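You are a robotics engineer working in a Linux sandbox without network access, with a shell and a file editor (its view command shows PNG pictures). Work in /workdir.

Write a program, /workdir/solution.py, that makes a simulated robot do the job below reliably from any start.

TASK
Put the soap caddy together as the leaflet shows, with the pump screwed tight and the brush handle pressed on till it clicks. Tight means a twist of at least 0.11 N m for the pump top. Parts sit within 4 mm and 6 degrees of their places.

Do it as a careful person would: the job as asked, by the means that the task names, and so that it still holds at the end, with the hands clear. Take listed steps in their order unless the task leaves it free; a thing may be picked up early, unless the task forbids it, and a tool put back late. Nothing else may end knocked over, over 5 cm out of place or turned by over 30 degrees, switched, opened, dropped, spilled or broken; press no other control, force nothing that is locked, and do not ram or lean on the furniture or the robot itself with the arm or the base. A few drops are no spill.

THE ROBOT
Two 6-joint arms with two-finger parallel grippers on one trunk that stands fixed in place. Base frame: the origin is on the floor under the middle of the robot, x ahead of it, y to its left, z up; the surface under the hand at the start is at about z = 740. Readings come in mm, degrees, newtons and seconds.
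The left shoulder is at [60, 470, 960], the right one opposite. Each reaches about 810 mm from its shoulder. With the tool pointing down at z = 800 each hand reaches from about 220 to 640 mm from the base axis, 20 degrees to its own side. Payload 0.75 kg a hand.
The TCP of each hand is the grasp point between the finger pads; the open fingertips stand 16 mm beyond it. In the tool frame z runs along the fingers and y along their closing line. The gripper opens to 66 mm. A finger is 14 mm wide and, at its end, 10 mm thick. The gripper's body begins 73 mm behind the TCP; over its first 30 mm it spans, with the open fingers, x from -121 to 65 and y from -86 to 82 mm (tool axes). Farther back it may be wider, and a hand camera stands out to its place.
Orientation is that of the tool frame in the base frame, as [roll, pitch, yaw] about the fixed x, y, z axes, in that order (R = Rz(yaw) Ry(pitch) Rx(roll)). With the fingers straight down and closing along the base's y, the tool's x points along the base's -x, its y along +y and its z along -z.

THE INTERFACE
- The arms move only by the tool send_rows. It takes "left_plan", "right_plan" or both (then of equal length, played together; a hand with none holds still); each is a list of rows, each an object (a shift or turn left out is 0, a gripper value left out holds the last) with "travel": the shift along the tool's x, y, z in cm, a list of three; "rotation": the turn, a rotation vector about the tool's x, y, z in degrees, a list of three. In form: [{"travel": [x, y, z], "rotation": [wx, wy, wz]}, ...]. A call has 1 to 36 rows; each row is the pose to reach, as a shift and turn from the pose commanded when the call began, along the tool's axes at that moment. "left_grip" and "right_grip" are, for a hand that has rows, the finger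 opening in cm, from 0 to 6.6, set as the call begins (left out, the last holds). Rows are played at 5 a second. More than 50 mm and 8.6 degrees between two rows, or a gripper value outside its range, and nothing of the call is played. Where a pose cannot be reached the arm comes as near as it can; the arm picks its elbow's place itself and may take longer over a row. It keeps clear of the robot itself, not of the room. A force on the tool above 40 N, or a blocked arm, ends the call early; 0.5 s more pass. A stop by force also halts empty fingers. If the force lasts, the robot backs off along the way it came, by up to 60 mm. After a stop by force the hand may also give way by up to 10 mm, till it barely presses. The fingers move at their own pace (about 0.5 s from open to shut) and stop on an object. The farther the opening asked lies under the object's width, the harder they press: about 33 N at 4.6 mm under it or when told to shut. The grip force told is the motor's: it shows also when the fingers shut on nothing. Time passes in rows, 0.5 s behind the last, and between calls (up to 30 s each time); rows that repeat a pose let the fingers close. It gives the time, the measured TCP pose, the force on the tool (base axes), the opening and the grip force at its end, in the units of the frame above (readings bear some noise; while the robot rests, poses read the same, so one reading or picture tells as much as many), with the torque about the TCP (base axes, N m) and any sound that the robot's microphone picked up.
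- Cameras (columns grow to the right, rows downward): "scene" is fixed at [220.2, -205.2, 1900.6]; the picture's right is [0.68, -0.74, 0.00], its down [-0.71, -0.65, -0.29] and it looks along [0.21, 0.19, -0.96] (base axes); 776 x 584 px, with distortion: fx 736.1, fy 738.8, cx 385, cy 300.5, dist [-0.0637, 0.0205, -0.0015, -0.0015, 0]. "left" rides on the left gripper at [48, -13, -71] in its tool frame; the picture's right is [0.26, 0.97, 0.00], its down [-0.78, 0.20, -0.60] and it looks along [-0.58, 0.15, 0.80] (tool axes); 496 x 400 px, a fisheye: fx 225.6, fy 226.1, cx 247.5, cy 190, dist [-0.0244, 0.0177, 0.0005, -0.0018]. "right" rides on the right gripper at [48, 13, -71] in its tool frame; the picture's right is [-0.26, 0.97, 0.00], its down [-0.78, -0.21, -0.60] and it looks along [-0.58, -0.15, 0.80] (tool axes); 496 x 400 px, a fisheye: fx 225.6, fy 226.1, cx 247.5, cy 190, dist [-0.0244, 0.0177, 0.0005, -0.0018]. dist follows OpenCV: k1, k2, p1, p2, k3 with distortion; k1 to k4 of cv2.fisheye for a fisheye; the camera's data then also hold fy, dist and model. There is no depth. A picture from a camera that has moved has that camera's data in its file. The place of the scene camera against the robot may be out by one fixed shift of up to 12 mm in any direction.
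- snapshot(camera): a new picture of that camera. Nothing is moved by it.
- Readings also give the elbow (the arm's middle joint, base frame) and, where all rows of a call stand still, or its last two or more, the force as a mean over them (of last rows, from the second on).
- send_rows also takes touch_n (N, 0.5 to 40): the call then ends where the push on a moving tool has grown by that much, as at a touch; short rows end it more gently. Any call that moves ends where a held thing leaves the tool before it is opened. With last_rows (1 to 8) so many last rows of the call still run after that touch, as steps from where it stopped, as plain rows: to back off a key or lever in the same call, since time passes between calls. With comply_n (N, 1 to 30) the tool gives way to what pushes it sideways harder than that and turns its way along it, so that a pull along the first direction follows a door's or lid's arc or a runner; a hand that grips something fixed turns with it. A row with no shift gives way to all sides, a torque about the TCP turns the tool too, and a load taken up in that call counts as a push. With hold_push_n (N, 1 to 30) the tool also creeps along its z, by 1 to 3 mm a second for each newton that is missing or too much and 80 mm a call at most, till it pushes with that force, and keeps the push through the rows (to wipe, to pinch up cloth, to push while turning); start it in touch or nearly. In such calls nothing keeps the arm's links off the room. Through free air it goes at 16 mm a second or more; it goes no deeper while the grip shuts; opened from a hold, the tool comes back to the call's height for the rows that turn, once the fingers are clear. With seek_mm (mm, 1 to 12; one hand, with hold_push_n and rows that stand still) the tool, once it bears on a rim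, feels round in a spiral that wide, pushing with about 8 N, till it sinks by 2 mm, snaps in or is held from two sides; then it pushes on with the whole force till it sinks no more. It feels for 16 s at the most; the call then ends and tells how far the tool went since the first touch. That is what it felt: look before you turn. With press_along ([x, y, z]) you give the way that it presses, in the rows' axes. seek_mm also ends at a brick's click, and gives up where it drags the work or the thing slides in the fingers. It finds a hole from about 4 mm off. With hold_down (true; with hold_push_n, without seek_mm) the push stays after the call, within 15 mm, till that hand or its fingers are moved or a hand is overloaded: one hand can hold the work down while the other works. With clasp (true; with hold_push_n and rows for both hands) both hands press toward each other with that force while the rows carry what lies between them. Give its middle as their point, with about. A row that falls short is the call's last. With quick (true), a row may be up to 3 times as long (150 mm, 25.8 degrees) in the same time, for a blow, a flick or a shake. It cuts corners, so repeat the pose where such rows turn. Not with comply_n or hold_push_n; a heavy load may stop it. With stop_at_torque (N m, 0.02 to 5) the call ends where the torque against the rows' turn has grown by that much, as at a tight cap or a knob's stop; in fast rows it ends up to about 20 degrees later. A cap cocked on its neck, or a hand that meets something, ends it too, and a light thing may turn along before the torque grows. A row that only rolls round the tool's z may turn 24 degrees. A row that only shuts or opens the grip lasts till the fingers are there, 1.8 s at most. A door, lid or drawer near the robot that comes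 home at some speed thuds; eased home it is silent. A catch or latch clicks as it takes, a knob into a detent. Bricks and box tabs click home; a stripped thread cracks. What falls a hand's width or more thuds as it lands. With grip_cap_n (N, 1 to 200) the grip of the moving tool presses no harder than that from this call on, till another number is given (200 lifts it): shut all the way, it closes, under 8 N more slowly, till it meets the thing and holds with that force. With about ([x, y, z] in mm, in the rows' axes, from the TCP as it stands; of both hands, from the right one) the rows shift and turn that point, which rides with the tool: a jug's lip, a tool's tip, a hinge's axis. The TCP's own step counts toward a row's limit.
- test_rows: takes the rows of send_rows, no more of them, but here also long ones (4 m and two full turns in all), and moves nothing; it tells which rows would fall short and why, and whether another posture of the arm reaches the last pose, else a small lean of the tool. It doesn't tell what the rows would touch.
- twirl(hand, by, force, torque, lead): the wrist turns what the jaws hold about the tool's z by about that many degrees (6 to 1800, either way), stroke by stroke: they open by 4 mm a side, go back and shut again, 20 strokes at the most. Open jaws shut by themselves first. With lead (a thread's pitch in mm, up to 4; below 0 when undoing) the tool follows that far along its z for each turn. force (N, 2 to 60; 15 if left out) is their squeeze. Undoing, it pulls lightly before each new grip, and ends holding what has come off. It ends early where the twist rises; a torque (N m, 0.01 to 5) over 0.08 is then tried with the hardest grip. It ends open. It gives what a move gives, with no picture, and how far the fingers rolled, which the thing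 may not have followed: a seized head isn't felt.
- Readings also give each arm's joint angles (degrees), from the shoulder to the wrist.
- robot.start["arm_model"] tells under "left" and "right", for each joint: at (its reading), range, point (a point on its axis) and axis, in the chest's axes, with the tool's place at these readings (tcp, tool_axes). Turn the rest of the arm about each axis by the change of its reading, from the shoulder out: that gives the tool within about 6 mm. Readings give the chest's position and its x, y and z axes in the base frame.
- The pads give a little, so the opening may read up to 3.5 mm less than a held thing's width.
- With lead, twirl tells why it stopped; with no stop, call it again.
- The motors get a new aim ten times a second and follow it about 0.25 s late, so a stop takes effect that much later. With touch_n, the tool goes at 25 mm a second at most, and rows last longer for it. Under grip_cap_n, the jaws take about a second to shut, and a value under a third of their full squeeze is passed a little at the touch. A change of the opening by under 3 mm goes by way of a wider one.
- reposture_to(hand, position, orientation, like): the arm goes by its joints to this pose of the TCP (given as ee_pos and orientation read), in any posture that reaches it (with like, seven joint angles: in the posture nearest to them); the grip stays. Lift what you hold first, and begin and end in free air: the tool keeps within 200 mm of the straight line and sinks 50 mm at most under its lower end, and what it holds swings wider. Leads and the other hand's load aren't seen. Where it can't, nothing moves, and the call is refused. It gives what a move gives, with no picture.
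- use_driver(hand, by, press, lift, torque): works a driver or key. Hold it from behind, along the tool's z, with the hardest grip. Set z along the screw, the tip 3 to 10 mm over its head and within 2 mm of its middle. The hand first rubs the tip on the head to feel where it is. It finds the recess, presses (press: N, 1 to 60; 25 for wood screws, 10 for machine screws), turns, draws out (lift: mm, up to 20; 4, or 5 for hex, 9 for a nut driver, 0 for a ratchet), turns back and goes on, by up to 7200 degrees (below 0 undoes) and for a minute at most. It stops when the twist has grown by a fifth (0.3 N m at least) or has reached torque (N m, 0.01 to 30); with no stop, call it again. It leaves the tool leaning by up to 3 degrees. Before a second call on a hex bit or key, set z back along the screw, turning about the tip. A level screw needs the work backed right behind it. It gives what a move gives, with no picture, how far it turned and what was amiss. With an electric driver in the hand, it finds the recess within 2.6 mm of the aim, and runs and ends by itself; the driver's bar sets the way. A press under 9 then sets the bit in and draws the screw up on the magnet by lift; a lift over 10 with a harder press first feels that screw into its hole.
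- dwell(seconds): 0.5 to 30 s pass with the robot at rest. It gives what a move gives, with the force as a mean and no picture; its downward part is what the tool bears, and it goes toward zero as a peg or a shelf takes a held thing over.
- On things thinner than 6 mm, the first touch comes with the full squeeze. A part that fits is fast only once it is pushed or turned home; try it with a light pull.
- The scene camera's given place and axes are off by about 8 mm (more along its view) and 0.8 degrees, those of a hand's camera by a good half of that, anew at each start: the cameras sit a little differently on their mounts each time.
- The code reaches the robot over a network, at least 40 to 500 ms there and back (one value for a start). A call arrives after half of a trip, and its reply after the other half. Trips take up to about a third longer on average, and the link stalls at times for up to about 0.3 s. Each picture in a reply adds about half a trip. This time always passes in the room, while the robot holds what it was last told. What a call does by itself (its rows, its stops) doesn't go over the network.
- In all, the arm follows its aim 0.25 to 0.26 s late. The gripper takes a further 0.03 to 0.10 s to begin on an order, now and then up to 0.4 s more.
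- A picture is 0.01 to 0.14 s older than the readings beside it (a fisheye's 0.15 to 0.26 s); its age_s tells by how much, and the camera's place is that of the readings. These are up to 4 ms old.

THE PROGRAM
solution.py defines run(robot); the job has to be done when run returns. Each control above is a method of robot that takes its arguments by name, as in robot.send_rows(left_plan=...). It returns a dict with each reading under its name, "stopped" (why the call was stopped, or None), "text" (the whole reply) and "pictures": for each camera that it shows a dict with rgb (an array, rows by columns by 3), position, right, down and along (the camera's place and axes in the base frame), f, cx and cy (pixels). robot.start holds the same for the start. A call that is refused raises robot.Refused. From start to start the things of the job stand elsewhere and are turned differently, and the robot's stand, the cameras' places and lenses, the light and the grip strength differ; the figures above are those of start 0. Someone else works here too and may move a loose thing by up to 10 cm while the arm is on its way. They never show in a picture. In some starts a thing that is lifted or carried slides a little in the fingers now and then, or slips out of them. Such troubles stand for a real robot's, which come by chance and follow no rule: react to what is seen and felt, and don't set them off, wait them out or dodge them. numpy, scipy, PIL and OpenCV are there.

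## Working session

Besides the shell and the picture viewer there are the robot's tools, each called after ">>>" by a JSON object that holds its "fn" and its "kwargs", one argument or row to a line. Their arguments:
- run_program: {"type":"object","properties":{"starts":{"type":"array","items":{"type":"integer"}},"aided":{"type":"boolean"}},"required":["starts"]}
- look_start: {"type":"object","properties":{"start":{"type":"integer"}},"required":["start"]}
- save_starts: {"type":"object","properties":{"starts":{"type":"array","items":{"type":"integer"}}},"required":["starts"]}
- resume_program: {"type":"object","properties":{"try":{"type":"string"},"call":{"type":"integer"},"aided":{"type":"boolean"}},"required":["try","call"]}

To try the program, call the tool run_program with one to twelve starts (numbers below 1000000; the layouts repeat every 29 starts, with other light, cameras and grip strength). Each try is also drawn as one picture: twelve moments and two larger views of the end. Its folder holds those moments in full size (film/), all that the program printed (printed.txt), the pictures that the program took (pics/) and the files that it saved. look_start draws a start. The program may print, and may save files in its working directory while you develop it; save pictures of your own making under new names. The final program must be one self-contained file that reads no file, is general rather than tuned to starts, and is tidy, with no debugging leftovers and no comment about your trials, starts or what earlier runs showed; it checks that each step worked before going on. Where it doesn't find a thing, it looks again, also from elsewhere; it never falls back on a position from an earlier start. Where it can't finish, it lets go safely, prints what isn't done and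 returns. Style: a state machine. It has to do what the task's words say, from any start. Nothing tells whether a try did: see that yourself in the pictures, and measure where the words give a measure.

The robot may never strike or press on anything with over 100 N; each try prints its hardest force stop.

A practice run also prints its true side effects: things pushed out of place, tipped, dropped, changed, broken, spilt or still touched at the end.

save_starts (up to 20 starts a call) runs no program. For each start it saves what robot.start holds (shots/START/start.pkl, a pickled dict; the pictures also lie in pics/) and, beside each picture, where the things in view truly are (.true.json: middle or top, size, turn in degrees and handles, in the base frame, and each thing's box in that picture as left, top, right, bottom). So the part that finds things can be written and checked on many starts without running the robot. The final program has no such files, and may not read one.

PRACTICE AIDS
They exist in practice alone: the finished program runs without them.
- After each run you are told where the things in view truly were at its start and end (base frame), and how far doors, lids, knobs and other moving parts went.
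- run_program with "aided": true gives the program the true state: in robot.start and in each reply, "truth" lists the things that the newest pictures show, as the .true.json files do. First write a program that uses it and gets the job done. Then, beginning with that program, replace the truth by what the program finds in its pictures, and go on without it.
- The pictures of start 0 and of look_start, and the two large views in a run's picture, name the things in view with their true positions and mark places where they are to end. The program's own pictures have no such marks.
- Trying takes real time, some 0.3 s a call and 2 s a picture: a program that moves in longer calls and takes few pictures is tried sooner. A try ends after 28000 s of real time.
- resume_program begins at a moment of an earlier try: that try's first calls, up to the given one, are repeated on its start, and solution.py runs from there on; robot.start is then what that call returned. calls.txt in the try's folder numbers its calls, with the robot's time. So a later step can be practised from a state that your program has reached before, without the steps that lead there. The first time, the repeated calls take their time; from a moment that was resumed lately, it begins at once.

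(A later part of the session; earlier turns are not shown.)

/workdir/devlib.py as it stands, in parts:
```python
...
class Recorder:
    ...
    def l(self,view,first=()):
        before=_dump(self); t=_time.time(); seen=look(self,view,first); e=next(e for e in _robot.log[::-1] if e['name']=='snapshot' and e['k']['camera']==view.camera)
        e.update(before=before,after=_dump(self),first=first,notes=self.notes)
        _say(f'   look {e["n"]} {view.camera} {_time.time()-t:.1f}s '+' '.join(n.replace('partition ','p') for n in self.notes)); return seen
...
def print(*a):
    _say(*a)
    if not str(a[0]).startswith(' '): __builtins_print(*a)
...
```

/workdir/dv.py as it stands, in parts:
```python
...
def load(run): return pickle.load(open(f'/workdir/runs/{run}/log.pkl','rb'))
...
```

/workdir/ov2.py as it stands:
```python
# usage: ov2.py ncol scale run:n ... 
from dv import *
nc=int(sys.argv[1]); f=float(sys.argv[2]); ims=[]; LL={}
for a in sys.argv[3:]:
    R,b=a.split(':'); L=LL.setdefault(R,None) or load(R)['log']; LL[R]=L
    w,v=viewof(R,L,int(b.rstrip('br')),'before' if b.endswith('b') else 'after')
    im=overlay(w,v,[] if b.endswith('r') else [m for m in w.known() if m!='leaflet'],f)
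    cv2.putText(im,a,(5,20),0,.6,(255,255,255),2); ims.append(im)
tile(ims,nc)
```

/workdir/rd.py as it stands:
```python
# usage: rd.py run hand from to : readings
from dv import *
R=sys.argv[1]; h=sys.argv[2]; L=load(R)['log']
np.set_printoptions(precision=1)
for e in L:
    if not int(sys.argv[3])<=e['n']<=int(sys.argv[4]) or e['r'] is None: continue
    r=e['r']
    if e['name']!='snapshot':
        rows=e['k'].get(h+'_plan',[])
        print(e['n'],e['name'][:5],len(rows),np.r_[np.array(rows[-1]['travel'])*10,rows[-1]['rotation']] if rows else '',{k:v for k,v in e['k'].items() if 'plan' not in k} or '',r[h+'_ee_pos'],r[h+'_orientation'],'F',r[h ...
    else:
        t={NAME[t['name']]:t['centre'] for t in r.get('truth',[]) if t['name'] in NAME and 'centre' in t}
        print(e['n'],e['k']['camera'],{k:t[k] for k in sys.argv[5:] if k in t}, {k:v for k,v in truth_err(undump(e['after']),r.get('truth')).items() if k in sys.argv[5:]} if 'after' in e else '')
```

```bash
cd /workdir && export OMP_NUM_THREADS=1 OPENBLAS_NUM_THREADS=1 && python - <<'E'
import pickle,numpy as np
R=pickle.load(open('vd1.pkl','rb'))+pickle.load(open('vd2.pkl','rb'))
for r in R:
    if r[4]==0 and r[9]<.7: print(r[:4],np.round(r[5:],2))
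E
```

```text
('028_start9', 192, 'left', 'pump') [  0.59 227.71   0.6    0.67   0.68   0.6  238.  ]
('028_start9', 210, 'left', 'bottle') [  0.56 323.49   0.58   0.64   0.67   0.76 216.  ]
('028_start9', 210, 'left', 'pump') [4.4000e-01 4.6258e+02 5.0000e-01 5.8000e-01 6.4000e-01 8.3000e-01
 1.6800e+02]
('028_start9', 217, 'right', 'bottle') [  0.35 328.32   0.4    0.5    0.54   0.69 136.  ]
('028_start9', 218, 'left', 'bottle') [  0.47 140.71   0.49   0.55   0.59   0.71 156.  ]
('028_start9', 226, 'right', 'bottle') [  0.29 235.51   0.36   0.49   0.55   0.69 113.  ]
('028_start9', 227, 'left', 'bottle') [  0.51 126.42   0.53   0.63   0.66   0.65 139.  ]
('028_start9', 232, 'left', 'bottle') [  0.42 142.05   0.45   0.54   0.58   0.67 143.  ]
('028_start9', 232, 'left', 'pump') [  0.49 482.29   0.53   0.64   0.67   0.77 217.  ]
('028_start7', 94, 'right', 'partition 1') [2.7000e-01 5.0677e+02 3.1000e-01 3.9000e-01 4.3000e-01 9.5000e-01
 2.1200e+02]
('018_start8', 59, 'left', 'dish') [  0.56 263.39   0.57   0.63   0.64   0.7   39.  ]
('018_start8', 114, 'right', 'partition 2') [3.9000e-01 4.9839e+02 4.4000e-01 5.4000e-01 5.8000e-01 9.8000e-01
 2.1700e+02]
('020_start8', 194, 'right', 'bottle') [  0.38 328.78   0.48   0.6    0.66   0.78 129.  ]
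('020_start8', 200, 'right', 'bottle') [  0.39 262.63   0.46   0.64   0.67   0.85 118.  ]
('027_start8', 361, 'left', 'dish') [4.5000e-01 5.1649e+02 4.8000e-01 6.0000e-01 6.4000e-01 7.6000e-01
 5.3000e+01]
```

```bash
cd /workdir && export OMP_NUM_THREADS=1 OPENBLAS_NUM_THREADS=1 && python ov2.py 3 1.3 028_start9:217 028_start9:226 028_start9:210 028_start7:94 018_start8:114 020_start8:194
```

```text
(no output)
```

View /workdir/v/a.png

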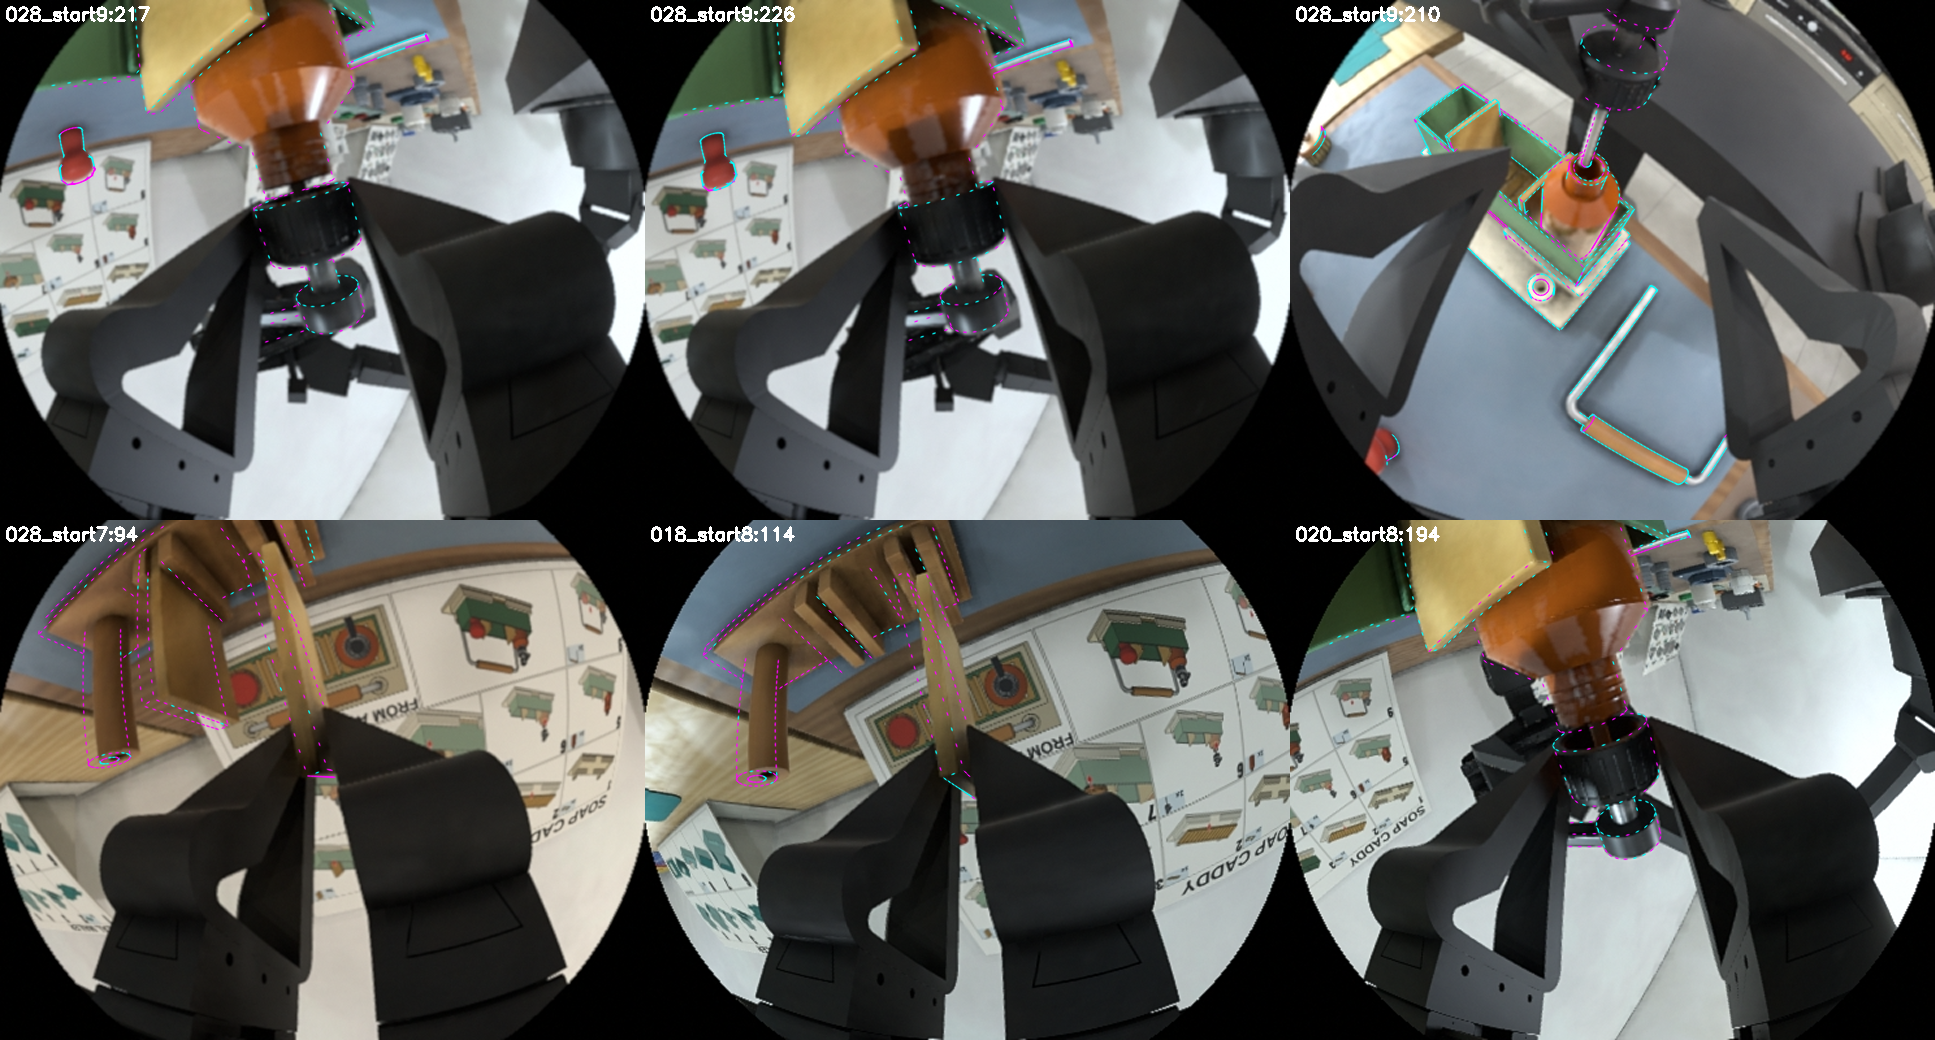

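```bash
cd /workdir && grep -h "approach partition" runs/0{18,28}*/trace.txt; grep -A14 "approach partition 1" runs/028_start7/trace.txt | cut -c1-200; grep -h -B1 slid runs/0{18,28}*/trace.txt | cut -c1-150
```

```text
74 approach partition 1 t=218 real=228
104 approach partition 2 t=282 real=296
104 approach partition 1 t=267 real=372 right cost 5.6 z [-0.5  0.  -0.9] at [ 6.   0.  78.9] to frame
135 approach partition 2 t=332 real=444 right cost 3.9 z [ 0.   0.8 -0.6] at [ 0.  -6.5 67.5] to frame
84 approach partition 1 t=245 real=335 right cost 10.1 z [-0.1  0.8 -0.6] at [ 0.7 -6.5 67.4] to frame
81 approach partition 1 t=211 real=304 right cost 4.1 z [ 0.   0.5 -0.9] at [ 0.  -4.2 59.4] to frame
113 approach partition 2 t=286 real=397 right cost 1.5 z [ 0.   0.3 -0.9] at [ 0.  -2.9 60. ] to frame
84 approach partition 1 t=245 real=335 right cost 10.1 z [-0.1  0.8 -0.6] at [ 0.7 -6.5 67.4] to frame
   look 86 right 0.4s p1 0.72/2 stand 0.87/2 p2 0.78/1 handle 0.93/3
   look 88 right 0.5s p1 0.75/1 stand 0.86/0 p2 0.75/1
88 grip partition 1 t=261 real=351
    arrive [-0.3 -1.2  0.5] [-0.3 -1.9  2.3  0.8  1.4 -1.3]
    arrive [ 1.  -0.2 -0.3] [-0.7  1.7 -2.6  0.4  0.5 -1.3]
  at grip [-1.4 -1.1 -0.3  0.1 -0.3  0.1] tip 806.3326761777196 [-4.4 -4.7  2.6]
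  width 4.3 of 5 [-1.4 -1.4 -0.1  0.1 -0.2 -0.5] 32.9
92 lift partition 1 t=271 real=357
   look 94 right 0.6s p1 0.46/24 stand 0.43/6 p2 0.34/7
  slid [-0.7 -1.1 -1.2 -0.2  0.5 -0.2]
94 carry partition 1 t=273 real=361
96 watch partition 1 t=284 real=371
97 insert partition 1 t=293 real=381
   look 98 right 1.0s frame 0.72/1 p1 0.89/28 stand 0.57/0 pump 0.55/1
   look 28 right 1.8s grid 0.99/1 dish 0.59/0 stand 0.73/0 rail 0.96/0
  slid [-1.4  0.   1.1  0.9 -1.3 -0.3]
--
   look 51 right 0.7s grid 0.98/0 dish 0.68/3 frame 0.92/3
  slid [  -0.3    0.    -0.4    0.3    0.4 -179.9]
--
   look 82 left 0.4s frame 0.94/2 dish 0.83/0
  slid [ -1.4  -0.1   0.   -0.    0.2 180. ]
--
   look 113 right 0.7s p1 0.88/0 dish 0.73/1 stand 0.93/10 frame 0.47/0
  slid [-0.9  0.6  0.   0.4  0.  -0.3]
--
   look 146 right 0.2s p2 0.85/0 stand 0.85/4
  slid [ 0.1 -0.5  0.6 -0.3 -0.2 -0. ]
--
   look 177 left 0.6s bottle 0.87/0 dish 0.79/1 pump 0.86/2 frame 0.80/1 head 0.67/2
  slid [-1.4  1.  -0.   0.4  0.7  0. ]
--
   look 206 right 0.7s pump 0.81/1 dish 0.85/3 stand 0.90/0 head 0.58/0
  slid [-0.1  0.4  0.1  0.2 -1.1 -0. ]
--
   look 28 left 1.1s grid 0.98/0 dish 0.49/3 stand 0.78/1 p1 0.97/0 bottle 0.92/1 p2 0.71/1
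  slid [   1.5    0.2   -0.2   -0.2    0.4 -179.9]
--
   look 59 left 2.2s frame 0.22/18 rail 0.96/1 bottle 0.94/1 stand 0.75/0
  slid [  0.2   0.    1.2   0.1  -0.  179.9]
--
   look 28 left 0.9s grid 0.95/0 dish 0.77/1 rail 0.94/0 handle 0.97/0 frame 0.97/0
  slid [ 1.3  0.   0.4  0.2 -0.   0.3]
--
   look 66 left 0.8s frame 0.90/0 dish 0.64/0 p1 0.86/0
  slid [  2.    0.3  -2.1  -0.4  -0.5 179.7]
--
   look 94 right 0.6s p1 0.46/24 stand 0.43/6 p2 0.34/7
  slid [-0.7 -1.1 -1.2 -0.2  0.5 -0.2]
--
   look 28 left 1.6s grid 0.98/1 stand 0.86/0 bottle 0.92/1 dish 0.39/3 pump 0.61/0 handle 0.94/0 p2 0.95/0 p1 0.98/0
  slid [  0.4  -0.    1.3   0.2   0.2 179.8]
--
   look 60 left 1.7s frame 0.89/0 rail 0.82/0 bottle 0.89/0
  slid [ -1.6  -0.3   1.9   0.3   0.5 180. ]
--
   look 91 right 0.3s p1 0.85/2 stand 0.85/3 p2 0.85/3
  slid [-0.1 -2.5 -0.5 -1.5  0.7 -0.3]
--
   look 122 right 0.4s p2 0.89/0 stand 0.82/1
  slid [-0.2 -0.7  0.3 -0.6  0.3 -0.3]
--
   look 150 right 0.4s bottle 0.54/1 dish 0.85/2 stand 0.91/6 rail 0.79/3
  slid [-0.9 -0.9  0.2  0.  -0.   0. ]
--
   look 180 right 0.3s pump 0.79/2 stand 0.70/0 head 0.36/0
  slid [-0.7 -1.6 -1.  -1.1 -0.8  1.2]
--
   look 203 right 0.2s pump 0.78/1 head 0.87/0
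  slid [ 1.6 -0.1 -0.2 -0.3  0.1 -0.2]
```

```bash
cd /workdir && cat > solution.py <<'E'
import numpy as np
def run(robot):
    def show(t,r): print(t,r['left_ee_pos'],r['right_ee_pos'],r['right_wrist_force'],r['stopped'],[l for l in r['text'].split('\n') if not l.startswith(('left_','right_','chest','time'))])
    row=lambda x=0,y=0,z=0,r=(0,0,0):{"travel":[x/10,y/10,z/10],"rotation":list(r)}
    show('far',robot.send_rows(left_plan=[row(-15*i) for i in range(1,25)]))
    show('zero',robot.send_rows(left_plan=[row()]))
    show('back 40',robot.send_rows(left_plan=[row(20),row(40)]))
    show('back 100',robot.send_rows(left_plan=[row(20*i) for i in range(1,6)]))
    r=robot.send_rows(left_plan=[row()])
    d=np.array([330,60,1030])-r['left_ee_pos']
    r=robot.send_rows(left_plan=[row(*(d*[-1,1,-1]*f)) for f in np.linspace(.1,1,10)]); show('mid',r)
    d=np.array([330,-200,1030])-r['right_ee_pos']
    r=robot.send_rows(right_plan=[row(*(d*[-1,1,-1]*f)) for f in np.linspace(.05,1,20)]); show('near',r)
    t=robot.test_rows(right_plan=[row(0,10*i) for i in range(1,20)]); print({k:v for k,v in t.items() if k!='pictures'})
    for i in range(6): show('closer',robot.send_rows(right_plan=[row(0,10),row(0,20)]))
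    show('away 40',robot.send_rows(right_plan=[row(0,-20),row(0,-40)]))
    show('away 40',robot.send_rows(right_plan=[row(0,-20),row(0,-40)]))
E
```

```text
(no output)
```

>>> {"fn": "run_program", "kwargs": {
  "starts": [0],
  "aided": true
}}

```text
start 0: the program ran to its end; ended at 25 s after 16 calls; force stops 0; side effects: none; picture: runs/029_start0/film.png
truly, at the start (base frame, mm): drip dish middle [365.0, 6.0, 758.0], turned -100.0 degrees; bamboo grid middle [488.0, 7.0, 744.0], turned -88.0 degrees; caddy frame middle [549.0, 246.0, 770.0], turned -95.0 degrees; bamboo partition middle [611.0, -156.0, 785.0], turned -106.0 degrees; bamboo partition middle [599.0, -200.0, 785.0], turned -106.0 degrees; soap bottle middle [339.0, -223.0, 795.0], turned 162.0 degrees; brush head middle [456.0, -175.0, 761.0], turned -98.0 degrees; cloth rail middle [406.0, 262.0, 747.0], turned -100.0 degrees; pump top middle [624.0, 100.0, 759.0], turned -119.0 degrees; brush handle middle [609.0, -85.0, 767.0], turned 125.0 degrees; teal mailer right outer wall middle [363.0, -725.0, 741.0], turned to -0.0 degrees (shut 90.0, open 0.0); teal mailer right front ear middle [274.0, -716.0, 741.0], turned to -0.0 degrees (shut 90.0, open 0.0); teal mailer right wall top middle [363.0, -760.0, 741.0], turned to 0.0 degrees (shut 90.0, open 0.0); teal mailer right inner wall middle [363.0, -794.0, 741.0], turned to 0.0 degrees (shut 90.0, open 0.0); teal mailer middle [363.0, -600.0, 741.0], turned -90.0 degrees; teal mailer right back ear middle [452.0, -716.0, 741.0], turned to 0.0 degrees (shut 90.0, open 0.0)
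truly, at the end (base frame, mm): drip dish middle [365.0, 6.0, 758.0], turned -100.0 degrees; bamboo grid middle [488.0, 7.0, 744.0], turned -88.0 degrees; caddy frame middle [549.0, 246.0, 770.0], turned -95.0 degrees; bamboo partition middle [611.0, -156.0, 785.0], turned -106.0 degrees; bamboo partition middle [599.0, -200.0, 785.0], turned -106.0 degrees; soap bottle middle [339.0, -223.0, 795.0], turned 162.0 degrees; brush head middle [456.0, -175.0, 761.0], turned -98.0 degrees; cloth rail middle [406.0, 262.0, 747.0], turned -100.0 degrees; pump top middle [624.0, 100.0, 759.0], turned -119.0 degrees; brush handle middle [609.0, -85.0, 767.0], turned 125.0 degrees; teal mailer left inner wall middle [363.0, -406.0, 741.0], turned to 0.0 degrees (shut 90.0, open 0.0); parts stand middle [598.0, -204.0, 781.0], turned -106.0 degrees; teal mailer left wall top middle [363.0, -440.0, 741.0], turned to 0.0 degrees (shut 90.0, open 0.0); teal mailer left outer wall middle [363.0, -475.0, 741.0], turned to -0.0 degrees (shut 90.0, open 0.0); teal mailer left front ear middle [274.0, -484.0, 741.0], turned to -0.0 degrees (shut 90.0, open 0.0); teal mailer left back ear middle [452.0, -484.0, 741.0], turned to 0.0 degrees (shut 90.0, open 0.0)
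truly, parts that move: teal mailer right outer wall turns from 90 (shut) to 0 (open) degrees: -0 at the start, -0 to -0 on the way, -0 at the end; teal mailer right front ear turns from 90 (shut) to 0 (open) degrees: -0 at the start, -0 to -0 on the way, -0 at the end; teal mailer right wall top turns from 90 (shut) to 0 (open) degrees: 0 at the start, 0 to 0 on the way, 0 at the end; teal mailer right inner wall turns from 90 (shut) to 0 (open) degrees: 0 at the start, 0 to 0 on the way, 0 at the end; teal mailer right back ear turns from 90 (shut) to 0 (open) degrees: 0 at the start, 0 to 0 on the way, 0 at the end; teal mailer left inner wall turns from 90 (shut) to 0 (open) degrees: 0 at the start, 0 to 0 on the way, 0 at the end; teal mailer left wall top turns from 90 (shut) to 0 (open) degrees: 0 at the start, 0 to 0 on the way, 0 at the end; teal mailer left outer wall turns from 90 (shut) to 0 (open) degrees: -0 at the start, -0 to -0 on the way, -0 at the end
ame': 'brush handle', 'centre': [609.0, -85.0, 767.0], 'size': [40.0, 40.0, 55.0], 'yaw': 125.0, 'tilt': 0, 'foot_top_z': [740.0, 795.0]}, {'name': 'teal mailer left inner wall', 'centre': [363.0, -406.0, 741.0], 'handles': [[363.0, -383.0, 741.0]], 'moves': 'turns', 'axis': [1.0, 0.0, 0.0], 'pivot': [363.0, -437.0, 741.0], 'now': 0.0, 'shut_open': [90.0, 0.0]}, {'name': 'teal mailer left wall top', 'centre': [363.0, -440.0, 741.0], 'moves': 'turns', 'axis': [1.0, 0.0, 0.0], 'pivot': [363.0, -444.0, 741.0], 'now': 0.0, 'shut_open': [90.0, 0.0]}, {'name': 'parts stand', 'centre': [598.0, -204.0, 781.0], 'size': [140.0, 60.0, 82.0], 'yaw': -106.0, 'tilt': 0, 'foot_top_z': [740.0, 822.0]}, {'name': 'teal mailer left outer wall', 'centre': [363.0, -475.0, 741.0], 'moves': 'turns', 'axis': [1.0, 0.0, 0.0], 'pivot':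 [363.0, -507.0, 741.0], 'now': -0.0, 'shut_open': [90.0, 0.0]}, {'name': 'teal mailer left front ear', 'centre': [274.0, -484.0, 741.0], 'handles': [[278.0, -463.0, 741.0]], 'moves': 'turns', 'axis': [1.0, 0.0, 0.0], 'pivot': [272.0, -510.0, 741.0], 'now': -0.0, 'shut_open': [90.0, 0.0]}, {'name': 'teal mailer left back ear', 'centre': [452.0, -484.0, 741.0], 'handles': [[448.0, -463.0, 741.0]], 'moves': 'turns', 'axis': [1.0, 0.0, 0.0], 'pivot': [454.0, -510.0, 741.0], 'now': 0.0, 'shut_open': [90.0, 0.0]}]}
closer [328.3, 60.0, 1036.9] [330.5, -181.8, 1030.1] [-2.9, -2.5, -2.3] None ["right joints allow a turn about the tool's z of: [120.0, -220.0]"]
closer [328.3, 60.0, 1036.9] [331.3, -162.4, 1030.6] [-3.1, -3.0, -1.6] None ["right joints allow a turn about the tool's z of: [120.0, -220.0]"]
closer [328.3, 59.9, 1036.9] [330.2, -142.5, 1032.0] [-4.0, -3.1, -1.9] None ["right joints allow a turn about the tool's z of: [120.0, -220.0]"]
closer [328.3, 59.9, 1036.9] [330.9, -121.2, 1031.9] [-3.1, -3.9, -2.0] None ["right joints allow a turn about the tool's z of: [120.0, -220.0]"]
closer [328.3, 59.8, 1036.9] [331.6, -102.0, 1032.5] [-3.3, -4.2, -2.5] None ["right joints allow a turn about the tool's z of: [120.0, -220.0]"]
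closer [339.0, 67.8, 1036.7] [342.1, -91.5, 1032.6] [-3.9, -12.1, -0.9] None ["right joints allow a turn about the tool's z of: [120.0, -70.0]"]
away 40 [327.2, 59.8, 1036.6] [332.7, -118.0, 1025.7] [3.7, 3.9, 1.3] None ["right joints allow a turn about the tool's z of: [120.0, -220.0]"]
away 40 [327.2, 59.7, 1036.6] [333.4, -158.8, 1026.6] [3.5, 3.7, 1.6] None ["right joints allow a turn about the tool's z of: [120.0, -220.0]"]
```

```bash
cd /workdir && cut -c1-700 runs/029_start0/printed.txt | head -8
```

```text
far [473.1, 125.9, 1033.8] [326.1, -717.4, 1052.3] [0.2, -0.4, -0.3] None ['left hand out of reach, approached as far as the arm can: row 10 (row 10: the arm is stretched; short by 6.0 mm and 0.0 degrees)', "left joints allow a turn about the tool's z of: [210.0, -130.0]"]
zero [473.0, 125.8, 1033.8] [326.1, -717.4, 1052.4] [-1.3, 0.3, -0.2] None ["left joints allow a turn about the tool's z of: [210.0, -130.0]"]
back 40 [435.4, 124.0, 1025.3] [326.1, -717.4, 1052.4] [-0.3, -0.8, 0.0] None ["left joints allow a turn about the tool's z of: [210.0, -130.0]"]
back 100 [337.6, 127.5, 1029.5] [326.1, -717.4, 1052.4] [0.2, 0.2, 0.0] None ["left joints allow a turn about the tool's z of: [220.0, -120.0]"]
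mid [328.3, 60.6, 1037.1] [326.1, -717.5, 1052.4] [-0.1, 0.2, 0.0] None ["left joints allow a turn about the tool's z of: [230.0, -110.0]"]
near [328.5, 60.1, 1036.8] [330.6, -201.3, 1030.6] [-2.4, -2.8, -1.9] None ["right joints allow a turn about the tool's z of: [130.0, -220.0]"]
{'stopped': None, 'text': 'right hand would fall short: row 15, 16, 17, 18, 19 (row 15: the arm would meet the other arm; short by 4.0 mm and 0.0 degrees; no clear posture reaches the last pose from here; it does with the tool turned by [30.0, 0.0, 0.0] degrees about the base axes)', 'right hand would fall short': 'row 15, 16, 17, 18, 19 (row 15: the arm would meet the other arm; short by 4.0 mm and 0.0 degrees; no clear posture reaches the last pose from here; it does with the tool turned by [30.0, 0.0, 0.0] degrees about the base axes)', 'truth': [{'name': 'drip dish', 'centre': [365.0, 6.0, 758.0], 'size': [226.0, 104.0, 36.0], 'yaw': -100.0, 'tilt': 0, 'foot_top_z': [740.0, 776.0]}, {'na
closer [328.3, 60.0, 1036.9] [330.5, -181.8, 1030.1] [-2.9, -2.5, -2.3] None ["right joints allow a turn about the tool's z of: [120.0, -220.0]"]
```

```bash
cd /workdir && grep -n -A45 "approach handle" runs/02[67]*/trace.txt | cut -d- -f3- | cut -c1-170 | tail -50; grep -h -A3 twists runs/02[1-6]*/trace.txt | cut -c1-170 | tail -40
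```

```text
  twists [0.09, 0.11, 0.11] [ 2.7 -3.1 14.5] [-0.3 -0.3 46.7] [302.5 224.6 879.5]
   look 218 left 1.7s pump 0.79/1 frame 0.65/1 dish 0.93/3 rail 1.00/2 grid 0.72/5 p2 0.89/2 p1 0.89/3 bottle 0.29/1
218 stroke pump t=553 real=34
  twists [0.05, 0.07, 0.07] [-0.6  0.3 25.8] [-0.9 -0.7 45.6] [302.7 224.4 878.3]
   look 227 left 1.4s pump 0.81/1 frame 0.65/3 dish 0.92/1 rail 1.00/1 grid 0.67/2 p2 0.85/1 p1 0.88/1
227 stroke pump t=574 real=58
  twists [0.06, 0.07, 0.12] [-2.3  1.3 23.7] [-1.2 -0.4 44.2] [305.2 224.1 876.7]
   look 236 left 1.7s pump 0.81/2 frame 0.68/4 dish 0.90/3 rail 1.00/5 grid 0.61/3 p2 0.87/0 p1 0.86/1 bottle 0.43/0
236 stroke pump t=596 real=85
  twists [0.08, 0.09, 0.06] [-1.7  0.5 25.1] [-1.3 -0.  42.9] [305.8 224.5 875.7]
   look 245 left 1.6s pump 0.74/0 frame 0.67/2 dish 0.89/2 rail 1.00/1 grid 0.61/2 p2 0.87/0 p1 0.86/1
245 stroke pump t=617 real=111
  twists [0.06, 0.07, 0.07] [-0.7 -2.1 23.4] [-1.3  0.3 41.6] [306.  224.6 874.3]
   look 254 left 1.7s pump 0.83/0 frame 0.69/2 dish 0.92/2 rail 1.00/1 grid 0.58/2 p2 0.92/0 p1 0.90/0 bottle 0.45/0
254 stroke pump t=638 real=134
    arrive [-0.5  1.1  0.4] [ 1.1 -1.2  0.9 -0.9  2.3  1.8]
  twists [0.03, 0.11, 0.13] [ 1.1 -1.9 26.1] [-1.5  0.6 40.3] [306.5 225.1 873. ]
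   look 264 left 1.4s pump 0.81/0 frame 0.66/1 dish 0.90/2 rail 1.00/0 grid 0.58/2 p2 0.88/0 p1 0.90/0
264 stroke pump t=662 real=159
  twists [0.27, 0.23, 0.19] [ 0.   0.3 22.7] [-1.7  0.8 38.7] [305.8 224.6 870.2]
   look 273 left 1.7s pump 0.80/3 frame 0.66/7 dish 0.87/2 rail 1.00/1 grid 0.54/1 p2 0.93/0 p1 0.92/0 bottle 0.38/0
273 face pump t=683 real=185
  face -8.431529011344324 [ 0.2  0.8 -0. ]
```

```bash
cd /workdir && cat runs/027_start8/trace.txt | cut -c1-190 | tail -95; grep -l handle runs/02[3-6]*/trace.txt
```

```text
338 choose handle t=875 real=0
338 approach rail t=875 real=2 left cost 5.8 z [-0.6  0.8 -0. ] at [  5.4  -7.8 135.2] to dish
   look 340 left 0.4s rail 0.96/3 dish 0.55/4
   look 342 left 0.2s rail 0.95/0
342 grip rail t=885 real=11
    arrive [-0.4 -0.7  0.1] [-1.3 -1.   1.5  0.8 -1.4  0.5]
  at grip [-1.  -0.5 -1.6 -0.1  0.3  0.4] tip 744.9542321586092 [-1.1 -1.6  8. ]
  width 16.7 of 18 [-1.2 -2.8 -1.3  0.3  0.3  0.8] 32.7
345 lift rail t=891 real=15
   look 347 left 0.3s rail 0.81/6
347 carry rail t=893 real=18
349 watch rail t=908 real=30
351 insert rail t=928 real=49
   look 352 left 1.1s rail 0.55/6 dish 0.30/1 frame 0.69/2 handle 0.66/8
   look 353 right 1.2s dish 0.71/2 rail 0.95/8 frame 0.77/1 pump 0.89/1
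  arrived [ 2.6 -1.  40.3 -0.2 -1.2 -4.4]
    arrive [ 0.2 -0.6  0.4] [-0.6  0.3 -1.6 -0.7  0.6 -1.6]
   look 355 left 1.1s rail 0.54/4 dish 0.27/1 frame 0.69/1 handle 0.72/3
   look 356 right 1.2s dish 0.70/0 rail 0.92/2 frame 0.77/1 pump 0.91/0
  hover [ 0.8  0.  31.2 -0.1 -0.1 -0.1] [0.6 0.5 0.3 0.3 0.3 0.2]
    arrive [ 0.5 -0.2 -0.6] [-0.4  0.9 -1.8  0.8 -0.7 -0.5]
  settled [ 0.2  0.5 28.4  0.1  0.1 -0. ]
  entered [-0.2  0.1 19.3 -0.1 -0.  -0. ]
  down [-0.7  0.7  0.4 -0.   0.2  0.1] [-4.5  2.1  2.2] {"left joints allow a turn about the tool's z of"}
  pressed [-0.4  0.3 -0.1 -0.7 -0.1  0.5] [-0.2  1.8 15.3] []
   look 361 left 0.9s rail 0.52/4 dish 0.24/2 frame 0.75/1 grid 0.42/0
   look 362 right 0.8s dish 0.70/0 rail 0.91/1 frame 0.77/0
  seen [ 0.5  1.  -0.5 -0.4 -0.3  0.2]
362 release rail t=945 real=79
365 check rail t=952 real=89
   look 366 left 1.0s dish 0.29/1 rail 0.63/1 frame 0.76/0
   look 367 right 0.9s dish 0.72/0 rail 0.96/3 frame 0.78/0
  placed rail [ 0.6  0.9 -0.6  0.   0.1  0.3]
367 choose rail t=952 real=93
367 finish rail t=952 real=93
runs/024_start8/trace.txt
```

```bash
cd /workdir && grep -v look runs/024_start8/trace.txt | cut -c1-190 | tail -60; cat runs/025_start8/trace.txt runs/026_start8/trace.txt | cut -c1-190 | head -30; python rd.py 024_start8 right 318 338 handle head | cut -c1-260
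```

```text
290 watch head t=727 real=227
291 insert head t=747 real=261
  arrived [-2.8 -3.5 75.5  0.1  0.3 -0. ]
    arrive [0.5 0.2 1.6] [-0.4 -1.9  0.8  0.1 -0.8  7.2]
  hover [-0.9 -0.3 66.3 -0.1  0.3  0. ] [0.3 0.3 0.2 0.4 0.3 1.6]
    arrive [ 0.1 -1.2 -4.6] [-0.5  2.4  4.   0.1 -3.5 -3.2]
    arrive [0.6 0.  2.2] [-0.4 -3.9  3.4 -0.2 -2.4  1.4]
    arrive [ 0.3 -1.2 -0.4] [-1.  -1.9  4.3  0.5 -1.5 -0.6]
    arrive [-1.3 -2.1 -3.6] [ 0.2 -1.   8.3  0.2 -3.3 -0.7]
  settled [ 2.2  0.3 59.4  0.1 -0.4  0. ]
  entered [ 0.9 -0.3 52.8  0.1 -0.2  0. ]
  down [-0.7  0.5  2.3  0.2  0.1 -0. ] [0.3 0.5 1.5] {"right joints allow a turn about the tool's z of"}
  pressed [-0.1  0.4  1.6  0.2 -0.   0. ] [-1.6 -2.9  0.6] []
  seen [-0.4  0.7  1.4  0.2  0.  -0. ]
305 release head t=769 real=293
308 check head t=776 real=298
  placed head [-0.4  0.7  1.2  0.2  0.  -0. ]
310 choose head t=776 real=303
310 approach handle t=776 real=306 left cost 1.5 z [-0.2  0.1 -1. ] at [ 3.7 -2.1 45.8] to head
315 grip handle t=819 real=354
    arrive [-0.3  0.2  0.4] [ 0.4 -0.2 -0.3 -1.5  1.3  1.9]
  at grip [ 0.3 -0.4 -1.3  0.   0.1 -0.1] tip 771.0199333095298 [ 1.4 -0.4  1.5]
  width 38.0 of 39.6 [ 0.3 -0.3 -1.   0.   0.1 -0.1] 32.8
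318 lift handle t=825 real=358
320 carry handle t=827 real=362
321 watch handle t=832 real=366
323 insert handle t=852 real=390
  arrived [-1.1  0.3 24.2  0.3  0.8 -0. ]
    arrive [ 0.6  0.7 -0.4] [ 2.  -2.   4.  -1.7 -4.3  0.9]
  hover [-0.1  0.6 16.5 -0.4  0.   0. ] [1.2 1.2 0.8 1.2 1.1 1.9]
  settled [-0.1  0.6 16.5 -0.4  0.   0. ]
  entered [-0.2  0.8  3.7  0.1  0.2 -0. ]
  down [ 0.7 -0.   1.9 -0.  -0.1 -0. ] [ 0.8  0.1 10.7] {'heard', "left joints allow a turn about the tool's z of"}
  pressed [ 0.6  0.3  1.4 -0.2 -0.1 -0. ] [ 0.   0.6 25.9] []
  seen [ 1.   0.6  1.1 -0.1 -0.2 -0. ]
333 release handle t=868 real=422
336 check handle t=876 real=429
  placed handle [ 0.9 -0.   1.8 -0.5 -0.6 -0. ]
338 choose handle t=876 real=435
338 approach rail t=876 real=437 left cost 4.6 z [-0.6  0.8 -0. ] at [  8.3  -5.8 135.2] to dish
342 grip rail t=891 real=449
    arrive [-0.7 -1.5  0.7] [-1.4 -2.2  0.9 -2.7 -0.8  3.8]
  at grip [-4.  -0.5 -5.6 -0.6  0.4  1.2] tip 746.6077333504549 [-9.4 -4.  26.6]
Traceback (most recent call last):
  File "solution.py", line 1844, in run
    try: job.run(globals()[state](job) if state.startswith('exp') else getattr(job,state))
         ~~~~~~~^^^^^^^^^^^^^^^^^^^^^^^^^^^^^^^^^^^^^^^^^^^^^^^^^^^^^^^^^^^^^^^^^^^^^^^^^^
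  File "solution.py", line 1518, in run
    state = state()
  File "solution.py", line 1841, in g
    return f(self)
  File "solution.py", line 1624, in grip
    width = rig.fingers(hand, 0)
  File "solution.py", line 1489, in fingers
    self.send(hand, [self.command[hand]], **{f"{hand}_grip": float(opening) / 10}, **options)
    ~~~~~~~~~^^^^^^^^^^^^^^^^^^^^^^^^^^^^^^^^^^^^^^^^^^^^^^^^^^^^^^^^^^^^^^^^^^^^^^^^^^^^^^^^
  File "solution.py", line 1409, in send
    raise Trouble(f"the {hand} arm stopped: {self.reading['stopped']}")
<run_path>.Trouble: the left arm stopped: stopped in row 1 (left hand): the force on the tool passed its limit at 49 N (the readings are from after the stop); the commanded pose is now the m

   look 340 left 0.3s rail 0.93/4
 touch 0 0 30 [[3.1, 1.8, 0.4, 0.3, 0.2], [-0.4, 1.9, 3.5, 7.3, 15.5]]
   look 354 left 0.2s rail 0.97/1
 touch -25 0 30 [[6.9, 4.8, 3.5, 3.4, 3.2], [1.0, 1.0, 1.9, 5.7, 12.3]]
   look 365 left 0.4s rail 0.80/1
 touch -45 0 30 [[8.4, 7.2, 6.2, 6.1, 6.0], [1.4, 1.3, 2.5, 8.5, 10.5]]
   look 375 left 0.4s rail 0.93/2 dish 0.88/5
 touch 25 0 30 [[6.0, 5.2, 3.5, 3.5, 3.3], [1.4, 0.5, 2.6, 6.3, 16.5]]
Traceback (most recent call last):
  File "solution.py", line 1844, in run
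    try: job.run(globals()[state](job) if state.startswith('exp') else getattr(job,state))
                 ~~~~~~~~~~~~~~~~^^^^^
  File "solution.py", line 1853, in exp4
    rig.travel(h,inverse(h,shifted(M,25*UP)),op)
    ~~~~~~~~~~^^^^^^^^^^^^^^^^^^^^^^^^^^^^^^^^^^
  File "solution.py", line 1482, in travel
    self.play(hand, eased([self.world.joints(hand), *way], hand, 30), **({} if opening is None else {f"{hand}_grip": opening / 10}))
    ~~~~~~~~~^^^^^^^^^^^^^^^^^^^^^^^^^^^^^^^^^^^^^^^^^^^^^^^^^^^^^^^^^^^^^^^^^^^^^^^^^^^^^^^^^^^^^^^^^^^^^^^^^^^^^^^^^^^^^^^^^^^^^^^
  File "solution.py", line 1428, in play
    self.send(hand, commands, **options)
    ~~~~~~~~~^^^^^^^^^^^^^^^^^^^^^^^^^^^
  File "solution.py", line 1409, in send
    raise Trouble(f"the {hand} arm stopped: {self.reading['stopped']}")
<run_path>.Trouble: the left arm stopped: stopped in row 8 (left hand): the force on the tool passed its limit at 40 N (the readings are from after the stop); the commanded pose is now the m

   look 340 left 0.3s rail 0.91/2
 touch 0 0 0 [[4.3, 2.2, 0.7, 0.7, 0.6], [2.3, 1.6, 5.4, 9.6, 14.8]]
   look 356 left 0.3s rail 0.93/1
 touch 0 20 0 [[5.6, 4.1, 3.5, 3.2, 3.8], [0.9, 0.9, 4.6, 7.9, 13.1]]
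   look 371 left 0.2s rail 0.96/1
318 send_ 0  {'left_grip': 0.0} [298.4, -473.1, 981.6] [-179.3, -1.2, 177.3] F [0.9, 0.7, -0.9] q [ -0.2 -19.9 125.6  -0.7  75.5   2.7] 19.6  
319 send_ 0   [298.3, -473.1, 981.6] [-179.3, -1.2, 177.3] F [1.1, 0.6, 0.3] q [ -0.2 -19.9 125.6  -0.7  75.5   2.7] 19.6  
320 left {'handle': [289.0, -18.0, 804.0], 'head': [309.0, 83.0, 779.0]} {'head': array([ 1.4, -3.2,  1.1]), 'handle': array([ 1.9, -1.8, -0.5])}
321 send_ 0   [298.1, -473.2, 981.6] [-179.3, -1.2, 177.3] F [1.5, -0.2, -0.1] q [ -0.2 -20.  125.6  -0.7  75.6   2.6] 19.6  
322 send_ 36 [ 141.4  540.4  -81.6   85.    -5.2 -157.2] {'right_grip': 6.6} [184.3, 72.6, 1058.5] [-176.5, -56.2, -5.3] F [0.2, 1.4, 0.7] q [ 94.4  43.3  40.6 -56.7  97.9 -89.7] 65.6  
323 send_ 7 [-100.5  -13.2   62.4   -0.    -0.3    0. ] {'right_grip': 6.6} [182.9, 92.6, 938.5] [-176.2, -56.1, -5.5] F [0.0, 2.0, 0.5] q [ 94.3  51.3  48.6 -55.8  88.8 -76.3] 65.6  
324 left {'handle': [308.0, 83.0, 840.0], 'head': [309.0, 83.0, 779.0]} {'head': array([ 0.9, -2.5,  1.1]), 'handle': array([ 0.8, -1.9,  1. ])}
325 right {'handle': [308.0, 83.0, 840.0], 'head': [309.0, 83.0, 779.0]} {'head': array([ 0.2, -1.8,  1.2]), 'handle': array([ 0.5, -1.3,  1. ])}
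326 send_ 0   [183.2, 92.4, 936.6] [-176.5, -56.1, -5.2] F [-0.7, -0.4, 1.2] q [ 94.3  51.4  48.8 -55.8  88.7 -76.3] 65.6  
327 left {'handle': [309.0, 83.0, 832.0], 'head': [309.0, 83.0, 779.0]} {'head': array([ 0.3, -1.6,  1.2]), 'handle': array([ 0.3, -1. ,  1.3])}
328 right {'handle': [309.0, 83.0, 832.0], 'head': [309.0, 83.0, 779.0]} {'head': array([ 0.1, -1.5,  1.2]), 'handle': array([ 0.3, -0.9,  1.3])}
329 send_ 0   [183.0, 92.2, 935.5] [-176.7, -56.1, -5.0] F [0.0, -0.1, 0.3] q [ 94.3  51.4  48.9 -55.8  88.7 -76.2] 65.6  
330 send_ 0   [183.0, 92.2, 935.3] [-176.8, -56.1, -4.9] F [0.3, -0.5, 0.1] q [ 94.3  51.5  48.9 -55.8  88.7 -76.3] 65.6  ['heard: snap']
331 send_ 0   [183.0, 92.1, 934.8] [-176.9, -56.1, -4.9] F [0.4, -1.1, 0.1] q [ 94.3  51.6  48.8 -55.8  88.8 -76.3] 65.6  
332 left {'handle': [310.0, 82.0, 817.0], 'head': [310.0, 82.0, 778.0]} {'head': array([-1. , -0.6,  2.2]), 'handle': array([-0.3, -0.6,  0.9])}
333 right {'handle': [310.0, 82.0, 817.0], 'head': [310.0, 82.0, 778.0]} {'head': array([-1.3, -0.7,  2.2]), 'handle': array([-0.3, -0.5,  0.9])}
334 send_ 0   [183.0, 92.2, 934.3] [-177.0, -56.0, -4.8] F [0.6, -0.4, 0.4] q [ 94.3  51.6  48.7 -55.7  88.7 -76.4] 65.6  
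335 send_ 0  {'left_grip': 5.16} [183.0, 92.2, 934.1] [-177.0, -56.0, -4.8] F [-0.4, -0.7, 0.9] q [ 94.3  51.6  48.8 -55.7  88.7 -76.3] 65.6  
336 send_ 0   [183.0, 92.2, 933.9] [-177.0, -56.0, -4.7] F [-0.2, -0.2, 0.6] q [ 94.3  51.5  48.9 -55.7  88.6 -76.3] 65.6  
337 left {'handle': [310.0, 82.0, 818.0], 'head': [310.0, 82.0, 779.0]} {'head': array([-1.1, -0.9,  1.8]), 'handle': array([-0.7, -0.7,  1.4])}
338 right {'handle': [310.0, 82.0, 818.0], 'head': [310.0, 82.0, 779.0]} {'head': array([-1.5, -0.8,  1.6]), 'handle': array([-1. , -0.7,  1. ])}
```

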